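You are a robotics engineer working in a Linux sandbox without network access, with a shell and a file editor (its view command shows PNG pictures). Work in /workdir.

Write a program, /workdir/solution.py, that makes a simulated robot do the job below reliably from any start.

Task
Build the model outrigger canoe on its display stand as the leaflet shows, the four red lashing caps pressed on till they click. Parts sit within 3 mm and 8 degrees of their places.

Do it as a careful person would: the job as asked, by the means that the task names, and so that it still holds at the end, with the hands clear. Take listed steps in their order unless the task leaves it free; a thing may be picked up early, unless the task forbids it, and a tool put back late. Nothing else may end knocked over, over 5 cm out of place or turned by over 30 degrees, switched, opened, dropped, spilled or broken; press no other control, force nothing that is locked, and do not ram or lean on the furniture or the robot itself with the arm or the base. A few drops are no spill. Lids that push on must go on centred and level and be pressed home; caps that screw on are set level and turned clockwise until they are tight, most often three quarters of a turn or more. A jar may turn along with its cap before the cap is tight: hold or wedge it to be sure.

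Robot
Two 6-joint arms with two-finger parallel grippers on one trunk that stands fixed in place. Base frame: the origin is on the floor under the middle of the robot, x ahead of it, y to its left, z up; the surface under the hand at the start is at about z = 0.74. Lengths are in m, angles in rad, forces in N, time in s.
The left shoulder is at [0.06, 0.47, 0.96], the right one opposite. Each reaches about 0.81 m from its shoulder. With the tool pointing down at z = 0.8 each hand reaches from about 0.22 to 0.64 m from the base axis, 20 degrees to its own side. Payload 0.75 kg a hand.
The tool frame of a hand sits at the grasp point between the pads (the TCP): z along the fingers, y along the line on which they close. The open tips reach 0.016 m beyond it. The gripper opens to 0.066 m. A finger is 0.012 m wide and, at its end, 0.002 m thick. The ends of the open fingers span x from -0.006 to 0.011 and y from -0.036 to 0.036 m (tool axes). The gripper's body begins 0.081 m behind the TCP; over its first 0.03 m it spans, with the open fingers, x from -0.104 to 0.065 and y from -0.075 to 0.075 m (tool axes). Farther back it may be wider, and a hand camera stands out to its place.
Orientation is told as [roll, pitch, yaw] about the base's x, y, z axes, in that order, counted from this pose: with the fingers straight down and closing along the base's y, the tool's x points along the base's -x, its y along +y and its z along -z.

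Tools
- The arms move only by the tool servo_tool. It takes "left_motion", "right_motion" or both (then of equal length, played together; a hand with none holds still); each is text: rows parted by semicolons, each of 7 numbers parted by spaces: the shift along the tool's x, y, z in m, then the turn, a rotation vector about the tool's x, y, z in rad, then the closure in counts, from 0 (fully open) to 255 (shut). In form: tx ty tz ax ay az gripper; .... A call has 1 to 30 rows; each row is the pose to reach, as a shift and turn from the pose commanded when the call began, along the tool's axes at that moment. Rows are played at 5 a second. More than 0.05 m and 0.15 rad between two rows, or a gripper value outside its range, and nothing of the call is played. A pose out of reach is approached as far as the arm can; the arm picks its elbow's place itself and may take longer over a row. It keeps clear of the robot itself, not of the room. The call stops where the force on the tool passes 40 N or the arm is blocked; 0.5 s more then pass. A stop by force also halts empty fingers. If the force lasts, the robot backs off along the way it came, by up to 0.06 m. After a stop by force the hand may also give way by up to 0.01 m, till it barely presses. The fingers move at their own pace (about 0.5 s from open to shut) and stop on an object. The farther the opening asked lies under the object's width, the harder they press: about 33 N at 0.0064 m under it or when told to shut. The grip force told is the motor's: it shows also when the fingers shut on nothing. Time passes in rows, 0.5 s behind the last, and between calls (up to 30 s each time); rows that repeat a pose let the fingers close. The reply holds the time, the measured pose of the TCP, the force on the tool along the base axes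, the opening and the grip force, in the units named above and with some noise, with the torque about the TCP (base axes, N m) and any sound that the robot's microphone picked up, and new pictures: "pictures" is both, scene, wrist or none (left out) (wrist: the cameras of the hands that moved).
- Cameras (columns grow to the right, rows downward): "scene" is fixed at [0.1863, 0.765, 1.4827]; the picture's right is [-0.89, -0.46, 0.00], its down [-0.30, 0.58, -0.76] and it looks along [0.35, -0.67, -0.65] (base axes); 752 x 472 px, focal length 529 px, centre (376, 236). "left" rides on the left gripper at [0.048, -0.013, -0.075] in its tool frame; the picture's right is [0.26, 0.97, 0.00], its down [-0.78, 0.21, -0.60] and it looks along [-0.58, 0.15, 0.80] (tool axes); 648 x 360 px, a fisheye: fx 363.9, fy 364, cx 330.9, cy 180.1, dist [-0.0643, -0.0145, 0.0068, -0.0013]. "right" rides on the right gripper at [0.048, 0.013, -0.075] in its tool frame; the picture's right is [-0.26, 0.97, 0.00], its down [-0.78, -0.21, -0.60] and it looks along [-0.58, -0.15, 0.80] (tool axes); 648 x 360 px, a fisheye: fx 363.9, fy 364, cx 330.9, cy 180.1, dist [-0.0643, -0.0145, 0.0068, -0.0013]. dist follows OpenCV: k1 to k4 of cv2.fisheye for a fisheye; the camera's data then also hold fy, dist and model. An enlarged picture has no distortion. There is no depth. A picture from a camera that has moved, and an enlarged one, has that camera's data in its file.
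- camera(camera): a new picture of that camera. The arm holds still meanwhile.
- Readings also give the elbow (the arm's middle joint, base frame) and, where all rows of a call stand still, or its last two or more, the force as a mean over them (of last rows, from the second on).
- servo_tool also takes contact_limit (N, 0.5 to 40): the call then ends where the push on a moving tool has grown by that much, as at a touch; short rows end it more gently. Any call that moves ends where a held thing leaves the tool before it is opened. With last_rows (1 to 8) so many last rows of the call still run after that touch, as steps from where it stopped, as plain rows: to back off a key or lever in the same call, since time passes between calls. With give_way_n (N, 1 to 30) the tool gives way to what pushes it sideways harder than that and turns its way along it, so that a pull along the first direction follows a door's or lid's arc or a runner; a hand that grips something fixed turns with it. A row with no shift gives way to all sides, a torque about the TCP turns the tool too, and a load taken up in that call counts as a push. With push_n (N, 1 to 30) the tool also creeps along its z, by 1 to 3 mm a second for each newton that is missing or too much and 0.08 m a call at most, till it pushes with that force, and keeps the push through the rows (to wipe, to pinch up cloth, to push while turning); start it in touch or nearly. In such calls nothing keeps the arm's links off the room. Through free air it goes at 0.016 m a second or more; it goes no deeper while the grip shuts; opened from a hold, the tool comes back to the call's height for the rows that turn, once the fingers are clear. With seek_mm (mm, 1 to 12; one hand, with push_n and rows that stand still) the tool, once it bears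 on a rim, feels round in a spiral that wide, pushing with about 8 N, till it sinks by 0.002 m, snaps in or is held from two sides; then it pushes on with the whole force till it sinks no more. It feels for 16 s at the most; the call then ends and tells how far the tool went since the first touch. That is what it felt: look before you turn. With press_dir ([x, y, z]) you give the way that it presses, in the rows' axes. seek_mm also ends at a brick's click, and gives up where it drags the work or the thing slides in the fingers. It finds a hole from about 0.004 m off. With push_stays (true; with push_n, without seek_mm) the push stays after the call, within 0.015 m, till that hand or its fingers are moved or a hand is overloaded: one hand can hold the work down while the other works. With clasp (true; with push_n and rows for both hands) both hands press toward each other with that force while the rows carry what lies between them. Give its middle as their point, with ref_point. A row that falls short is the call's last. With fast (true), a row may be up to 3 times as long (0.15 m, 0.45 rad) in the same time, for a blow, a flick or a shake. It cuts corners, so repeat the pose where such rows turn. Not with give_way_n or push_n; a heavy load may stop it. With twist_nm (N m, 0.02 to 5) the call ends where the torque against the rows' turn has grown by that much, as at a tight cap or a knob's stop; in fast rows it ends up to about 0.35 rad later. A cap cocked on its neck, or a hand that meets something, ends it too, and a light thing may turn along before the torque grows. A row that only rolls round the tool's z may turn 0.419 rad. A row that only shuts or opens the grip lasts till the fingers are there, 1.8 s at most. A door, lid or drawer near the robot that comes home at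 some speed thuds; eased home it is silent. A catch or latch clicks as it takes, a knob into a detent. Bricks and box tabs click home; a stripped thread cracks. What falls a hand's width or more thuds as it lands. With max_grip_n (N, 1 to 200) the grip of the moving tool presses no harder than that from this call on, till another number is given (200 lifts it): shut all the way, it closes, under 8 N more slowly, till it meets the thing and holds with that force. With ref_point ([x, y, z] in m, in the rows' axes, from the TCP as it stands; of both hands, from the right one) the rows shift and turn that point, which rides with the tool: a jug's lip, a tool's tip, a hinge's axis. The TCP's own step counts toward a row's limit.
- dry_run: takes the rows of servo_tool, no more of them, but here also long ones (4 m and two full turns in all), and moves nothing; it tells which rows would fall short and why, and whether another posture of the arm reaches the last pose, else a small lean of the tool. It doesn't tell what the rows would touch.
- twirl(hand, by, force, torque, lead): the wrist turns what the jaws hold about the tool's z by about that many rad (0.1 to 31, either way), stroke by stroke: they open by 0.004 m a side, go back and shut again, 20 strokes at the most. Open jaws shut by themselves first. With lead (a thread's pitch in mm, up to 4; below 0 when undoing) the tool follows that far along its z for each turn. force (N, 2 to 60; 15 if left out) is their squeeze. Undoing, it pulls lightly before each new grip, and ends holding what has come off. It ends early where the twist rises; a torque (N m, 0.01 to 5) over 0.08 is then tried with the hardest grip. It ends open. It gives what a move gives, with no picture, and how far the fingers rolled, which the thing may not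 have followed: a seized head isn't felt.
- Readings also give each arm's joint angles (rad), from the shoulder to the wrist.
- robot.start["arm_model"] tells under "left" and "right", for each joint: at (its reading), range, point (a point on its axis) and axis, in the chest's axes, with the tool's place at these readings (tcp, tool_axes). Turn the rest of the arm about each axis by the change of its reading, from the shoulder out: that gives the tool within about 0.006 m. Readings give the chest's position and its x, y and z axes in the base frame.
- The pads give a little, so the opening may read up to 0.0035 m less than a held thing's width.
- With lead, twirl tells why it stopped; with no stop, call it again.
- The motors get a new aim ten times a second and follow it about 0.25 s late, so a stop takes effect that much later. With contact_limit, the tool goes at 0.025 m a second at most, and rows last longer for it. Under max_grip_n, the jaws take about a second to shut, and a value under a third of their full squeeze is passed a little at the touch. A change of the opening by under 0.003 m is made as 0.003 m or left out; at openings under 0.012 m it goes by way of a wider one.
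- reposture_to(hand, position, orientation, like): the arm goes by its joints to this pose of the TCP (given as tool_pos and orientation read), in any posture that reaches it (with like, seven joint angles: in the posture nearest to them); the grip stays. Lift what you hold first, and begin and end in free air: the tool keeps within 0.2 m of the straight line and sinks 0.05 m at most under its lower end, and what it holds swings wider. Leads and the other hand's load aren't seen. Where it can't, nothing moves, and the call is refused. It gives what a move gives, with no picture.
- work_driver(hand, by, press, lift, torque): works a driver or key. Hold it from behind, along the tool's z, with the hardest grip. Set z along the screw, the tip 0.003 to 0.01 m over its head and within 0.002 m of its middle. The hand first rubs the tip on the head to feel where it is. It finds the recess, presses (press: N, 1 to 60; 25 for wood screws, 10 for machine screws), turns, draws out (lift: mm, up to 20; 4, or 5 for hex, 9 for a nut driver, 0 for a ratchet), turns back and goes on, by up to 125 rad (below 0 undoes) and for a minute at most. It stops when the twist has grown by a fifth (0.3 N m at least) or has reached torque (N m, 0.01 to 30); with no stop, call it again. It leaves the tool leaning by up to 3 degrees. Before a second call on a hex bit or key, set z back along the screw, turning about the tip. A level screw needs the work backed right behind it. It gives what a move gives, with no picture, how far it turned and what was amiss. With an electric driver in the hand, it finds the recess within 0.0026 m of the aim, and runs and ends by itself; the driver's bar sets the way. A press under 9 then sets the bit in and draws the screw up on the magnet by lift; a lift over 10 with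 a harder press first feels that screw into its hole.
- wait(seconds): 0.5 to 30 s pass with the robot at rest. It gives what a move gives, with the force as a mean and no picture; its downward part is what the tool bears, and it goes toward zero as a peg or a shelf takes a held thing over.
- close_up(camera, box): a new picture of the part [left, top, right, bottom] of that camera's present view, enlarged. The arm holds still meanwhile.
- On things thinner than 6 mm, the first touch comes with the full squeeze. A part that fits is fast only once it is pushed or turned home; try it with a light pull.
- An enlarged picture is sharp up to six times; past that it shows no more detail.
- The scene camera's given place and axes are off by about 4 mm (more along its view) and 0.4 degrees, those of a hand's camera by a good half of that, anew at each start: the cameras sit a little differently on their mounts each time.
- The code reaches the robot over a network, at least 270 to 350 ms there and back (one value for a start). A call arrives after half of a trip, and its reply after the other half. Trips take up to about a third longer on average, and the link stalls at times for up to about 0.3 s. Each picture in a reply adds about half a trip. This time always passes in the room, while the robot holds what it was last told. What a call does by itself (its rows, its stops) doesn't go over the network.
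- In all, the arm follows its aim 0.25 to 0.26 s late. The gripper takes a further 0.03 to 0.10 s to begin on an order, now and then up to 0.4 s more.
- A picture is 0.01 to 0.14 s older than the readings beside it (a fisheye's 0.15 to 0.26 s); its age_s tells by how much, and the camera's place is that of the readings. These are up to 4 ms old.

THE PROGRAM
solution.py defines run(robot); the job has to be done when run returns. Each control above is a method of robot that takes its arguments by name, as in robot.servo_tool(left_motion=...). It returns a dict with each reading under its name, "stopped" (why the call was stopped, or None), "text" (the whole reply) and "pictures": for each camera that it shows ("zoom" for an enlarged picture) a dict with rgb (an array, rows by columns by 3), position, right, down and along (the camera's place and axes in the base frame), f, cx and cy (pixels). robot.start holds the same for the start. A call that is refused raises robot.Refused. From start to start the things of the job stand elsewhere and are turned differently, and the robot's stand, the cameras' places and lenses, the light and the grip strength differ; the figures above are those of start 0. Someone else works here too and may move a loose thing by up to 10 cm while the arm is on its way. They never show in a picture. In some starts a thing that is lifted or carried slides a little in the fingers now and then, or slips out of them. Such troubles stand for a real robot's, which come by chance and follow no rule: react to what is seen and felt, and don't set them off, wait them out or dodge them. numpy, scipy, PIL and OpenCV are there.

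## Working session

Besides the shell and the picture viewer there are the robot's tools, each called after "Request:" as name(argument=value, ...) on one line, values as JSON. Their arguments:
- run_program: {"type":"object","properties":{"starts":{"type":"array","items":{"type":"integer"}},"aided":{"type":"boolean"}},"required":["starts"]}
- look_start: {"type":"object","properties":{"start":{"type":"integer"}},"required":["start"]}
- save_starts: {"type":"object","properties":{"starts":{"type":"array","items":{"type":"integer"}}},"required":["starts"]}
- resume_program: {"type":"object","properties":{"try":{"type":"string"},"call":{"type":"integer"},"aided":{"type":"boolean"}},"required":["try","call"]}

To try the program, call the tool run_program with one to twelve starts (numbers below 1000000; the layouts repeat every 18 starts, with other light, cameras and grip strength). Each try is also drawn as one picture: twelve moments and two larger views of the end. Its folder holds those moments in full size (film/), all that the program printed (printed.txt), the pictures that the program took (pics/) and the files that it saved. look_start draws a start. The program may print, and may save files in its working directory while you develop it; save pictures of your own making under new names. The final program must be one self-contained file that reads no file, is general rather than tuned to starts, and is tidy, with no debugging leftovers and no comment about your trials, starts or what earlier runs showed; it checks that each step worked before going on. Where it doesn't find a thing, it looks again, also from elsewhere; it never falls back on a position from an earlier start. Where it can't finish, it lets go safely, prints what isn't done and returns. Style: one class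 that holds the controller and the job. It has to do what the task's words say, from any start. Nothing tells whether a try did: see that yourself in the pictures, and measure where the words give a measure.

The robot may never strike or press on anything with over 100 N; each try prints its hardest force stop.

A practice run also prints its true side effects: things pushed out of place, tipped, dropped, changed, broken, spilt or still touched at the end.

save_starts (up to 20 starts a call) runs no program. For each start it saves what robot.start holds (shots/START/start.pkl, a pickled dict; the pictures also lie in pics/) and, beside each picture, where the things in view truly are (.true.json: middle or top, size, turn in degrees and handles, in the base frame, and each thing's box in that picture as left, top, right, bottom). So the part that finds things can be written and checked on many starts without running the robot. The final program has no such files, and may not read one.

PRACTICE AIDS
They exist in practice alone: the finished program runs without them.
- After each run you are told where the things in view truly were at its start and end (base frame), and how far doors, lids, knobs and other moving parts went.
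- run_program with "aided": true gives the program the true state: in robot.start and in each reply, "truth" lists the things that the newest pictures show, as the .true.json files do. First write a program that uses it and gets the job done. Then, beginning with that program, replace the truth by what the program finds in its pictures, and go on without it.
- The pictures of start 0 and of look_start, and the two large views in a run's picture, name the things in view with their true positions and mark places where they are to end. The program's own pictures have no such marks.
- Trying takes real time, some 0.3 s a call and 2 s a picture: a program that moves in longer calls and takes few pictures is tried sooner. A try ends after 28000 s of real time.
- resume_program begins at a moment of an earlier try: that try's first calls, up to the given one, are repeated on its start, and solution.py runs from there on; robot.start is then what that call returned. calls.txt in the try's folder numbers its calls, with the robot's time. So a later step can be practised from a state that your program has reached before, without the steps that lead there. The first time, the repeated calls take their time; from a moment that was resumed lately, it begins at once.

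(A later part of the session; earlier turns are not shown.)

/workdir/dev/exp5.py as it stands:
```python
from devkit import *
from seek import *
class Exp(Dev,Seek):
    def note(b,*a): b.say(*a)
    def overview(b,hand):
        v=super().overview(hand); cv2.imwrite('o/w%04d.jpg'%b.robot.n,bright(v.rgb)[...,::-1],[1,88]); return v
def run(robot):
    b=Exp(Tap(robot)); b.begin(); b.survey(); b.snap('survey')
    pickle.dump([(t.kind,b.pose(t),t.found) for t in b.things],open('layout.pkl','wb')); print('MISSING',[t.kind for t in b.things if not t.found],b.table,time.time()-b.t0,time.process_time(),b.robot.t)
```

```bash
cd /workdir; cat solution.py; ls; wc -l src/*.py dev/*.py | tail -80
```

```text
import sys; sys.path.insert(0,'/workdir/dev')
from exp5 import run
dev
pics
runs
shots
solution.py
src
start0
v
    70 src/body.py
   440 src/core.py
   270 src/fit.py
   127 src/forms.py
   142 src/geo.py
   442 src/hands.py
   180 src/job.py
   112 src/kit.py
   162 src/seek.py
   142 src/shapes.py
   267 src/sight.py
    41 dev/aid.py
    39 dev/devkit.py
    16 dev/draw.py
    72 dev/exp1.py
    28 dev/exp2.py
    52 dev/exp3.py
    15 dev/exp4.py
     9 dev/exp5.py
    15 dev/exp6.py
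    21 dev/mock.py
    80 dev/param.py
     5 dev/peek.py
    19 dev/plot.py
   131 dev/shapes0.py
   131 dev/shapes1.py
    12 dev/sheet.py
    41 dev/survey.py
    31 dev/t1.py
    16 dev/t10.py
     7 dev/t11.py
     8 dev/t12.py
     8 dev/t13.py
    28 dev/t2.py
    45 dev/t20.py
    12 dev/t3.py
    10 dev/t4.py
    15 dev/t5.py
    12 dev/t6.py
     2 dev/t7.py
    10 dev/t8.py
    24 dev/t9.py
    23 dev/tools.py
    18 dev/top.py
     9 dev/u1.py
    11 dev/u10.py
     2 dev/u2.py
     6 dev/u3.py
    12 dev/u4.py
    28 dev/u5.py
     7 dev/u6.py
    20 dev/u7.py
    31 dev/u8.py
    14 dev/u9.py
  3490 total
```

```bash
cd /workdir/src; cat geo.py forms.py shapes.py
```

```text
import itertools
import math
from types import SimpleNamespace as Record

import cv2
import numpy as np
from scipy.spatial import ConvexHull, cKDTree
from scipy.spatial.transform import Rotation

# ------------------------------------------------------------------ geometry

MM = 1e-3
X, Y, Z = np.eye(3)
DOWN = np.diag([-1.0, 1.0, -1.0])
TABLE = 0.74
norm = np.linalg.norm


def unit(v):
    return v / np.maximum(norm(v, axis=-1, keepdims=True), 1e-12)


def rotation(vector):
    return cv2.Rodrigues(np.asarray(vector, float))[0]


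def swing(a, b):
    """The least rotation that turns the direction a into b."""
    axis = np.cross(a, b)
    return rotation(unit(axis if norm(axis) > 1e-9 else np.cross(a, X if abs(a[0]) < 0.9 else Y)) * math.atan2(norm(axis), a @ b))


def frame(R=np.eye(3), p=(0, 0, 0)):
    T = np.eye(4)
    T[:3, :3], T[:3, 3] = R, p
    return T


def placed(x=0, y=0, z=0, yaw=0):
    """A frame at a place given in mm, turned about the vertical."""
    return frame(rotation(Z * yaw), np.array([x, y, z]) * MM)


def inverse(T):
    return frame(T[:3, :3].T, -T[:3, :3].T @ T[:3, 3])


def apply(T, points):
    return points @ T[:3, :3].T + T[:3, 3]


def shifted(T, shift):
    T = T.copy()
    T[..., :3, 3] += shift
    return T


def twist(d):
    """The frame for six numbers: a shift and a rotation vector."""
    return frame(rotation(d[3:]), d[:3])


def untwist(T):
    return np.concatenate([T[:3, 3], Rotation.from_matrix(T[:3, :3]).as_rotvec()])


def adjoint(T):
    """Carries a twist from the frame T into its parent frame."""
    (x, y, z), A = T[:3, 3], np.zeros((6, 6))
    A[:3, :3] = A[3:, 3:] = T[:3, :3]
    A[:3, 3:] = np.array([[0, -z, y], [z, 0, -x], [-y, x, 0]]) @ T[:3, :3]
    return A


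def between(A, B, share):
    d = untwist(inverse(A) @ B)
    return A @ twist(d * share)


def angle(A, B):
    """The angle by which the frames A and B are turned against each other."""
    return math.acos(min(1, max(-1, ((A[:3, :3] * B[:3, :3]).sum() - 1) / 2)))


def heading(T):
    return math.atan2(T[1, 0], T[0, 0])


def spread(shift, turn):
    """The covariance of a twist from its standard deviations (mm, rad)."""
    return np.diag(np.r_[np.broadcast_to(shift, 3) * MM, np.broadcast_to(turn, 3)] ** 2)


# ------------------------------------------------------------------ the arms

HANDS = ("left", "right")
OTHER = {"left": "right", "right": "left"}
SIDE = {"left": 1, "right": -1}
SHOULDER = {hand: np.array([0.06, 0.47 * SIDE[hand], 0.96]) for hand in HANDS}
UPPER_ARM, FOREARM, HAND = np.array([0.06, 0, 0.3]), 0.3, 0.2
JOINT_RANGE = np.array([[-2.0, -1.7, 0.35, -2.9, 0.22, -2.98], [2.0, 1.19, 3.0, 2.9, 2.16, 2.98]])


def links(hand, q):
    """The frames of the six joints, and last that of the tool."""
    s = -SIDE[hand]
    steps = ((Z * s, SHOULDER[hand]), (Y, 0 * Z), (Y, UPPER_ARM), (Z * s, Z * FOREARM), (Y, 0 * Z), (Z * s, 0 * Z))
    frames = [np.eye(4)]
    for (axis, offset), turn in zip(steps, q):
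        frames.append(frames[-1] @ frame(rotation(axis * turn), offset))
    return np.array(frames[1:] + [frames[-1] @ frame(p=Z * HAND)])


def tool_at(hand, q):
    return links(hand, q)[-1]


def jacobian(hand, q):
    """The tool's twist, in its own frame, per turn of each joint."""
    *joints, tool = links(hand, q)
    back, s = inverse(tool), -SIDE[hand]
    return np.array([adjoint(back @ T)[:, k] * sign for T, k, sign in zip(joints, (5, 4, 4, 5, 4, 5), (s, 1, 1, s, 1, s))]).T


def joints_for(hand, T):
    """The joint angles, elbow up, that put the tool at T (one pose or many) or stretch the arm toward it."""
    x, y, z = np.moveaxis(T[..., :3, 3] - T[..., :3, 2] * HAND - SHOULDER[hand], -1, 0)
    upper, out, s = norm(UPPER_ARM), np.hypot(x, y), -SIDE[hand]
    far = np.minimum(np.hypot(out, z) + 1e-9, upper + FOREARM - 1e-6)
    yaw, slope = np.arctan2(y, x), np.arctan2(out, z)
    lift = slope - np.arccos(np.minimum((upper**2 + far**2 - FOREARM**2) / (2 * upper * far), 1)) - math.atan2(UPPER_ARM[0], UPPER_ARM[2])
    pitch = slope + np.arccos(np.maximum((FOREARM**2 + far**2 - upper**2) / (2 * FOREARM * far), -1))
    rx, ry, rz = np.moveaxis(T[..., :3, :3], (-2, -1), (0, 1))
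    rx, ry = np.cos(yaw) * rx + np.sin(yaw) * ry, np.cos(yaw) * ry - np.sin(yaw) * rx
    rx, rz = np.cos(pitch) * rx - np.sin(pitch) * rz, np.sin(pitch) * rx + np.cos(pitch) * rz
    bend = np.arccos(np.clip(rz[2], -1, 1))
    return np.stack([s * yaw, lift, pitch - lift, s * np.arctan2(ry[2], rx[2]), bend, s * np.arctan2(rz[1], -rz[0])], -1)


def leeway(q):
    """How far the nearest joint is from the end of its usable range."""
    return np.minimum(q - JOINT_RANGE[0], JOINT_RANGE[1] - q).min(-1)
from geo import *

# ------------------------------------------------------------------ shapes (given in mm)

FACES = 26
# Colours as log brightness and two log colour ratios, against those of the table top: the mean and its spread.
TONES = {
    "table": ((-0.03, 0, 0), (0.14, 0.035, 0.045)),
    "blue": ((-0.2, -1.15, -0.88), (0.4, 0.3, 0.22)),
    "dark": ((-0.65, 0.07, 0.12), (0.3, 0.12, 0.14)),
    "orange": ((-0.12, 0.25, 0.43), (0.33, 0.09, 0.15)),
    "pale": ((0.33, -0.08, 0.04), (0.22, 0.05, 0.07)),
    "red": ((-0.3, 0.92, 0.22), (0.27, 0.19, 0.11)),
    "rust": ((-0.35, 0.45, 0.18), (0.4, 0.15, 0.16)),
    "white": ((0.6, -0.25, -0.24), (0.25, 0.08, 0.1)),
    "yellow": ((0.13, -0.07, 0.35), (0.22, 0.06, 0.09)),
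    "beige": ((0.15, -0.09, 0.14), (0.22, 0.05, 0.07)),
}


def loft(rings, tone=None, lumps=None):
    """A piece through rings of corners: its edges (two ends, two face normals) and its convex lumps."""
    V = np.array(rings, float) * MM
    W = np.roll(V, -1, 1)
    ends = np.cross(V, W).sum(1)[:, None] + 0 * V
    N = unit(np.concatenate([-ends[:1], np.cross(W[1:] - V[:-1], V[1:] - W[:-1]), ends[-1:]]))
    N = N * np.sign((ends[0, 0] + ends[-1, 0]) @ (V[-1].mean(0) - V[0].mean(0)))
    around = np.stack([V, W, N[:-1], N[1:]], 2).reshape(-1, 4, 3)
    along = np.stack([V[:-1], V[1:], N[1:-1], np.roll(N[1:-1], 1, 1)], 2).reshape(-1, 4, 3)
    lumps = [V[:, corners] for corners in lumps] if lumps else [V[i:i + 2] for i in range(len(V) - 1)]
    return Record(edges=np.concatenate([around, along]), lumps=[lump.reshape(-1, 3) for lump in lumps], tone=tone)


def oblong(x0, x1, y0, y1, z):
    return [(x0, y0, z), (x1, y0, z), (x1, y1, z), (x0, y1, z)]


def circle(x, y, z, radius, count=24):
    turn = np.arange(count) * 2 * np.pi / count
    return np.c_[x + radius * np.cos(turn), y + radius * np.sin(turn), np.full(count, z)]


def box(x0, x1, y0, y1, z0, z1, tone=None):
    return loft([oblong(x0, x1, y0, y1, z0), oblong(x0, x1, y0, y1, z1)], tone)


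def lathe(x, y, profile, tone=None):
    return loft([circle(x, y, z, radius) for radius, z in profile], tone)


def peg(x, radius, foot, top, tone=None):
    return lathe(x, 0, [(radius, foot), (radius, top - 2.2), (radius - 1, top)], tone)


def slab(outline, half, tone=None, lumps=None):
    return loft([[(x, y, z) for x, z in outline] for y in (-half, half)], tone, lumps)


def tube(path, radius, tone=None):
    """A round bar along points (x, z)."""
    path = np.array(path, float)
    ways, ring = unit(np.gradient(path, axis=0)), circle(0, 0, 0, radius, 12)
    return loft([[(x + a * dz, b, z - a * dx) for a, b, _ in ring] for (x, z), (dx, dz) in zip(path, ways)], tone)


def boat(stations, section, deck, tone):
    """A body with a flat deck, alike at both ends, from stations (x, half width, keel height)."""
    section = [*section, *[(-a, b) for a, b in section[::-1]]]
    return loft([[(end * x, w * a, keel + (deck - keel) * b) for a, b in section]
                 for end in (-1, 1) for x, w, keel in stations[::end]], tone)


def mark(points, normal=Z, closed=True):
    """A line on a surface, such as the rim of a hole."""
    P = np.array(points, float) * MM
    N = np.broadcast_to(normal, P.shape)
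    edges = np.stack([P, np.roll(P, -1, 0), N, 0 * N], 1)
    return Record(edges=edges if closed else edges[:-1], lumps=[], tone=None)


def dots(centres, radius, half):
    """Round inlays on both faces of a slab."""
    return [mark(circle(x, z, side * half, radius, 12)[:, [0, 2, 1]], side * Y) for x, z in centres for side in (-1, 1)]


def painted(points, profile):
    """A line around a turned body, from points given as the arc from its -y side and the height."""
    arc, z = np.array(points, float)[:, :2].T
    radii, heights = np.transpose(profile)
    way = np.c_[np.sin(arc / radii[0]), -np.cos(arc / radii[0]), 0 * z]
    return mark(way * np.interp(z, heights, radii)[:, None] + np.outer(z, Z), way)


def largest_faces(hull):
    a, b, c = hull.points[hull.simplices.T]
    _, first, face = np.unique(hull.equations[:, :3].round(2) + 0.0, axis=0, return_index=True, return_inverse=True)
    return hull.equations[first[np.argsort(-np.bincount(face.ravel(), norm(np.cross(b - a, c - a), axis=1)))[:FACES]]]


def shape(*pieces, cuts=()):
    """Joins pieces to a shape; edges within the boxes in cuts are left out."""
    edges = np.concatenate([piece.edges for piece in pieces])
    lumps = [lump for piece in pieces for lump in piece.lumps]
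    tones = np.array([list(TONES).index(piece.tone or "table") for piece in pieces for _ in piece.lumps])
    planes, skin = np.tile([0, 0, 0, -1.0], (len(lumps), FACES, 1)), []
    for i, lump in enumerate(lumps):
        hull = ConvexHull(lump)
        faces = largest_faces(hull)
        planes[i, :len(faces)] = faces
        for corners, plane in zip(lump[hull.simplices], hull.equations):
            n = int(norm(corners - np.roll(corners, 1, 0), axis=1).max() / (4 * MM)) + 1
            u, v = np.triu_indices(n + 1)
            points = np.c_[u, v - u, n - v] / n @ corners
            skin.append(np.c_[points, np.tile([*plane[:3], i], (len(points), 1))])
    skin = np.concatenate(skin)
    skin = skin[np.unique((skin[:, :3] / (4 * MM)).round(), axis=0, return_index=True)[1]]
    centres = np.array([(lump.min(0) + lump.max(0)) / 2 for lump in lumps])
    corners = np.concatenate(lumps)
    centre, hull = (corners.min(0) + corners.max(0)) / 2, ConvexHull(corners)
    bounds = np.r_[np.c_[np.eye(3), -corners.max(0)], np.c_[-np.eye(3), corners.min(0)]]
    tones = tones[skin[:, 6].astype(int)]
    return Record(edges=edges, sharp=(edges[:, 2] * edges[:, 3]).sum(1) < 0.8, cuts=np.reshape(cuts, (-1, 3, 2)) * MM,
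                  planes=planes, centres=centres, radii=np.array([norm(p - c, axis=1).max() for p, c in zip(lumps, centres)]),
                  skin=skin[:, :3], normals=skin[:, 3:6], lumps=lumps, templates={},
                  tones=tones, tone=np.bincount(tones, (tones > 0) * (0.1 + (skin[:, 5] > 0.3))).argmax(),
                  hull=np.r_[largest_faces(hull), bounds], corners=corners[hull.vertices],
                  centre=centre, radius=norm(corners - centre, axis=1).max(), levers=norm(np.ptp(corners, axis=0) * (1 - np.eye(3)), axis=1) / 2)
from forms import *


def stand_shape():
    board, thick = 12, 3.5
    pieces = [box(-150, 150, -175 / 2, 175 / 2, 0, board, "blue")]
    for s in (-1, 1):
        for x, y, outer, low, high, bed, top in ((60, 55, 28.2, 20.5, 24.0, 24.8, 34.0), (50, -61, 18.5, 10.1, 16.4, 25.5, 34.7)):
            x0, x1 = s * x - thick, s * x + thick
            pieces.append(box(x0, x1, y - outer, y + outer, board, bed, "dark"))
            pieces += [loft([oblong(x0, x1, y + k * low, y + k * outer, bed), oblong(x0, x1, y + k * high, y + k * outer, top)], "dark") for k in (-1, 1)]
        x, y, radius, top = s * 128.3, -5.3, 9.3, 30.3
        pieces += [lathe(x, y, [(radius, board), (radius, top)]), mark(circle(x, y, top, 4.0))]
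    return shape(*pieces)


def hull_shape():
    deck, beam, well, notch = 39.4, 23.4, (68.7, 14.3), 7.2
    stations = [(70, beam, 0), (110, 21.8, 0), (140, 19.4, 1.1), (165, 16.2, 4.8), (185, 13.0, 14.7), (205, 7.3, 25.5)]
    pieces = [boat(stations, [(0.64, 0), (0.89, 0.29), (1, 1)], deck, "rust"), mark(oblong(-well[0], well[0], -well[1], well[1], deck))]
    for (x, a, b), s in itertools.product(((128, 4.5, 4.5), (178, 7.1, 3.6)), (-1, 1)):
        pieces.append(mark(oblong(s * x - a, s * x + a, -b, b, deck)))
    pieces += [peg(x, 3.0, deck, 59, "pale") for x in (-85, 85)]
    for x, j, k in itertools.product((-46, 0, 46), (-1, 1), (-1, 1)):
        pieces.append(mark([(x + j * notch, k * well[1], deck), (x + j * notch, k * beam, deck)], closed=False))
    return shape(*pieces, cuts=[(x - 7, x + 7, -30, 30, 38, 42) for x in (-46, 0, 46)])


def float_shape():
    deck, post, top = 17.6, 5.7, 38.7
    stations = [(90, 10.3, 0), (115, 9.5, 0), (135, 6.8, 4.9), (150, 2.5, 11.2)]
    pieces = [boat(stations, [(0.55, 0), (0.88, 0.22), (1, 0.65), (0.72, 1)], deck, "pale")]
    for x in (-85, 85):
        pieces += [lathe(x, 0, [(post, deck), (post, top)], "dark"), peg(x, 3.0, top, 59, "pale")]
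    return shape(*pieces)


def seat_shape():
    half, length, key, step, top = 7.0, 26.0, 14.1, 9.2, 21.5
    return shape(box(-half, half, -length, length, step, top, "pale"), box(-half, half, -key, key, 0, step, "pale"))


def boom_shape():
    half, length, edge, top, hole = 7.1, 74.9, 8.8, 9.5, 3.3
    return shape(box(-half, half, -length, length, 0, edge, "orange"), peg(0, 2.8, top, 19, "pale"), *[mark(circle(0, y, top, hole)) for y in (-58, 58)])


def cap_shape():
    radius = 7.8
    return shape(lathe(0, 0, [(radius, 0), (radius, 16)], "red"))


def platform_shape():
    length, half, edge, top, hole = 98.0, 23.0, 8.0, 8.8, 3.1
    return shape(box(-length, length, -half, half, 0, edge, "yellow"), *[peg(x, 2.7, top, 19, "dark") for x in (-36, 36)],
                 *[mark(circle(x, 0, top, hole)) for x in (-85, 85)])


def tiki_shape():
    profile = [(10.7, 0), (9.8, 14.0), (10.7, 18.3), (7.9, 23.7), (11.0, 28.6), (10.9, 41.3), (8.0, 47.3)]
    eye, level, mouth, arms, elbow = 4.8, 37.9, 30.5, 13.8, 8.6
    lines = [circle(side * eye, level, 0, radius, 12) for side in (-1, 1) for radius in (4.4, 3.0, 1.4)]
    strokes = [(-7.0, mouth, 7.1, mouth), (0, 1.4, 0, 10.3), *[(s * x, arms, s * elbow, z) for s in (-1, 1) for x, z in ((1.3, arms), (elbow, 17.3))]]
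    for ends in np.reshape(strokes, (-1, 2, 2)):
        middle, side = np.linspace(*ends, 5), unit(ends[1] - ends[0])[::-1] * 0.7
        lines.append(np.r_[middle + side, middle[::-1] - side])
    return shape(lathe(0, 0, profile, "dark"), *[painted(line, profile) for line in lines])


def drum_shape():
    radius, band, top = 12.4, 26, 29.4
    return shape(lathe(0, 0, [(12.2, 0), (9.8, 6.2), (11.8, 11.6), (radius, band)], "rust"), lathe(0, 0, [(radius, band), (radius, top)], "white"))


def tenon():
    length, half = 7.3, 3.1
    return box(-length, length, -half, half, -15.2, 0, "dark")


def prow_shape():
    half = 5.8
    outline = [(-13.7, 0), (11.7, 0), (11.8, 5.7), (-11.6, 14.6), (-40.2, 20.9), (-52.4, 30.4), (-58.0, 25.7), (-64.5, 21.5), (-54.8, 15.0), (-34.2, 6.9)]
    return shape(slab(outline, half, "dark", [[0, 1, 2, 3, 9], [3, 4, 8, 9], [4, 5, 6, 8], [6, 7, 8]]), tenon(), *dots([(-53.0, 23.3)], 2.4, half))


def stern_shape():
    half = 5.9
    outline = [(-12.1, 0), (12.3, 0), (26.5, 20.2), (32.6, 50.6), (34.4, 76.6), (19.3, 76.6), (16.1, 50.6), (7.1, 26.7), (-13.2, 8.2)]
    return shape(slab(outline, half, "dark", [[0, 1, 2, 7, 8], [2, 3, 6, 7], [3, 4, 5, 6]]), tenon(),
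                 *dots([(16.9, 26.4), (24.5, 47.6), (27.1, 66.8)], 3.5, half))


def paddle_shape():
    radius, blade = 3.2, [(3.8, 62.0), (10.8, 80.5), (9.9, 97.5), (4.2, 108.2)]
    outline = [*blade, (0, 110), *[(-x, z) for x, z in blade[::-1]]]
    return shape(lathe(0, 0, [(radius - 1, 0), (radius, 1.5), (radius, 68)], "orange"), slab(outline, 2.1, "orange"))


def sail_shape(top, notch, spar, tone):
    foot, thick, thin = 15.2, 5.4, 2.8
    cloth = [(3, spar[0][1]), *notch, *spar[:0:-1]]
    return shape(loft([oblong(-w, w, -w, w, z) for w, z in ((2.8, 0), (4, 1.5), (4, foot))], "dark"),
                 lathe(0, 0, [(thick, foot), (thin, top)], "dark"), tube(spar, 1.6, "dark"),
                 slab(cloth, 1 / 2, tone, [[0, 1, 2, 9, 10, 11], [2, 3, 6, 7, 8, 9], [3, 4, 5, 6]]))


def large_sail_shape():
    spar = [(3, 49.1), (20.8, 51.5), (41.2, 59.2), (58.9, 73.9), (72.1, 97.2), (81.8, 124.9), (87.5, 160.5), (88.5, 206.1), (70.6, 261.6)]
    return sail_shape(229.9, [(2, 224.4), (25.0, 206.1), (48.8, 219.3)], spar, "beige")


def small_sail_shape():
    spar = [(3, 49.0), (15.6, 52.5), (28.8, 59.3), (41.7, 69.4), (53.2, 83.2), (61.8, 102.1), (66.0, 138.1), (62.5, 165.7), (51.7, 200.9)]
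    return sail_shape(169.9, [(2, 164.5), (18.7, 145.5), (35.3, 158.6)], spar, "red")


def rack_shape(length, half, top, apart, hole):
    return shape(box(-length, length, -half, half, 0, top, "pale"), *[mark(np.add(hole, [x, 0, top])) for x in (-apart, apart)])


def paddle_rack_shape():
    return rack_shape(60.3, 15.0, 20.8, 40.3, circle(0, 0, 0, 3.9))


def post_rack_shape():
    a, b = 7.0, 3.5
    return rack_shape(95.5, 16.0, 18.6, 75.4, oblong(-a, a, -b, b, 0))


def sail_rack_shape():
    a = 4.5
    return rack_shape(85.6, 18.2, 18.1, 66.0, oblong(-a, a, -a, a, 0))


def rail_shape():
    half, length, cross, top = 4.7, 61.2, 30.4, 4.4
    return shape(box(-half, half, -length, length, 0, top, "pale"), *[box(-cross, cross, y - half, y + half, 0, top, "pale") for y in (-length, length)])


def finger_shape(side):
    rings = [(-1.5, 8.7, 0.0, 1.5, 16), (-22.0, 23.5, 5.5, 20.0, -40), (-31, 31, 7, 27, -62)]
    return shape(loft([oblong(x0, x1, side * y0, side * y1, z) for x0, x1, y0, y1, z in rings]), cuts=[(-99, 99, -99, 99, -99, -12)])
```

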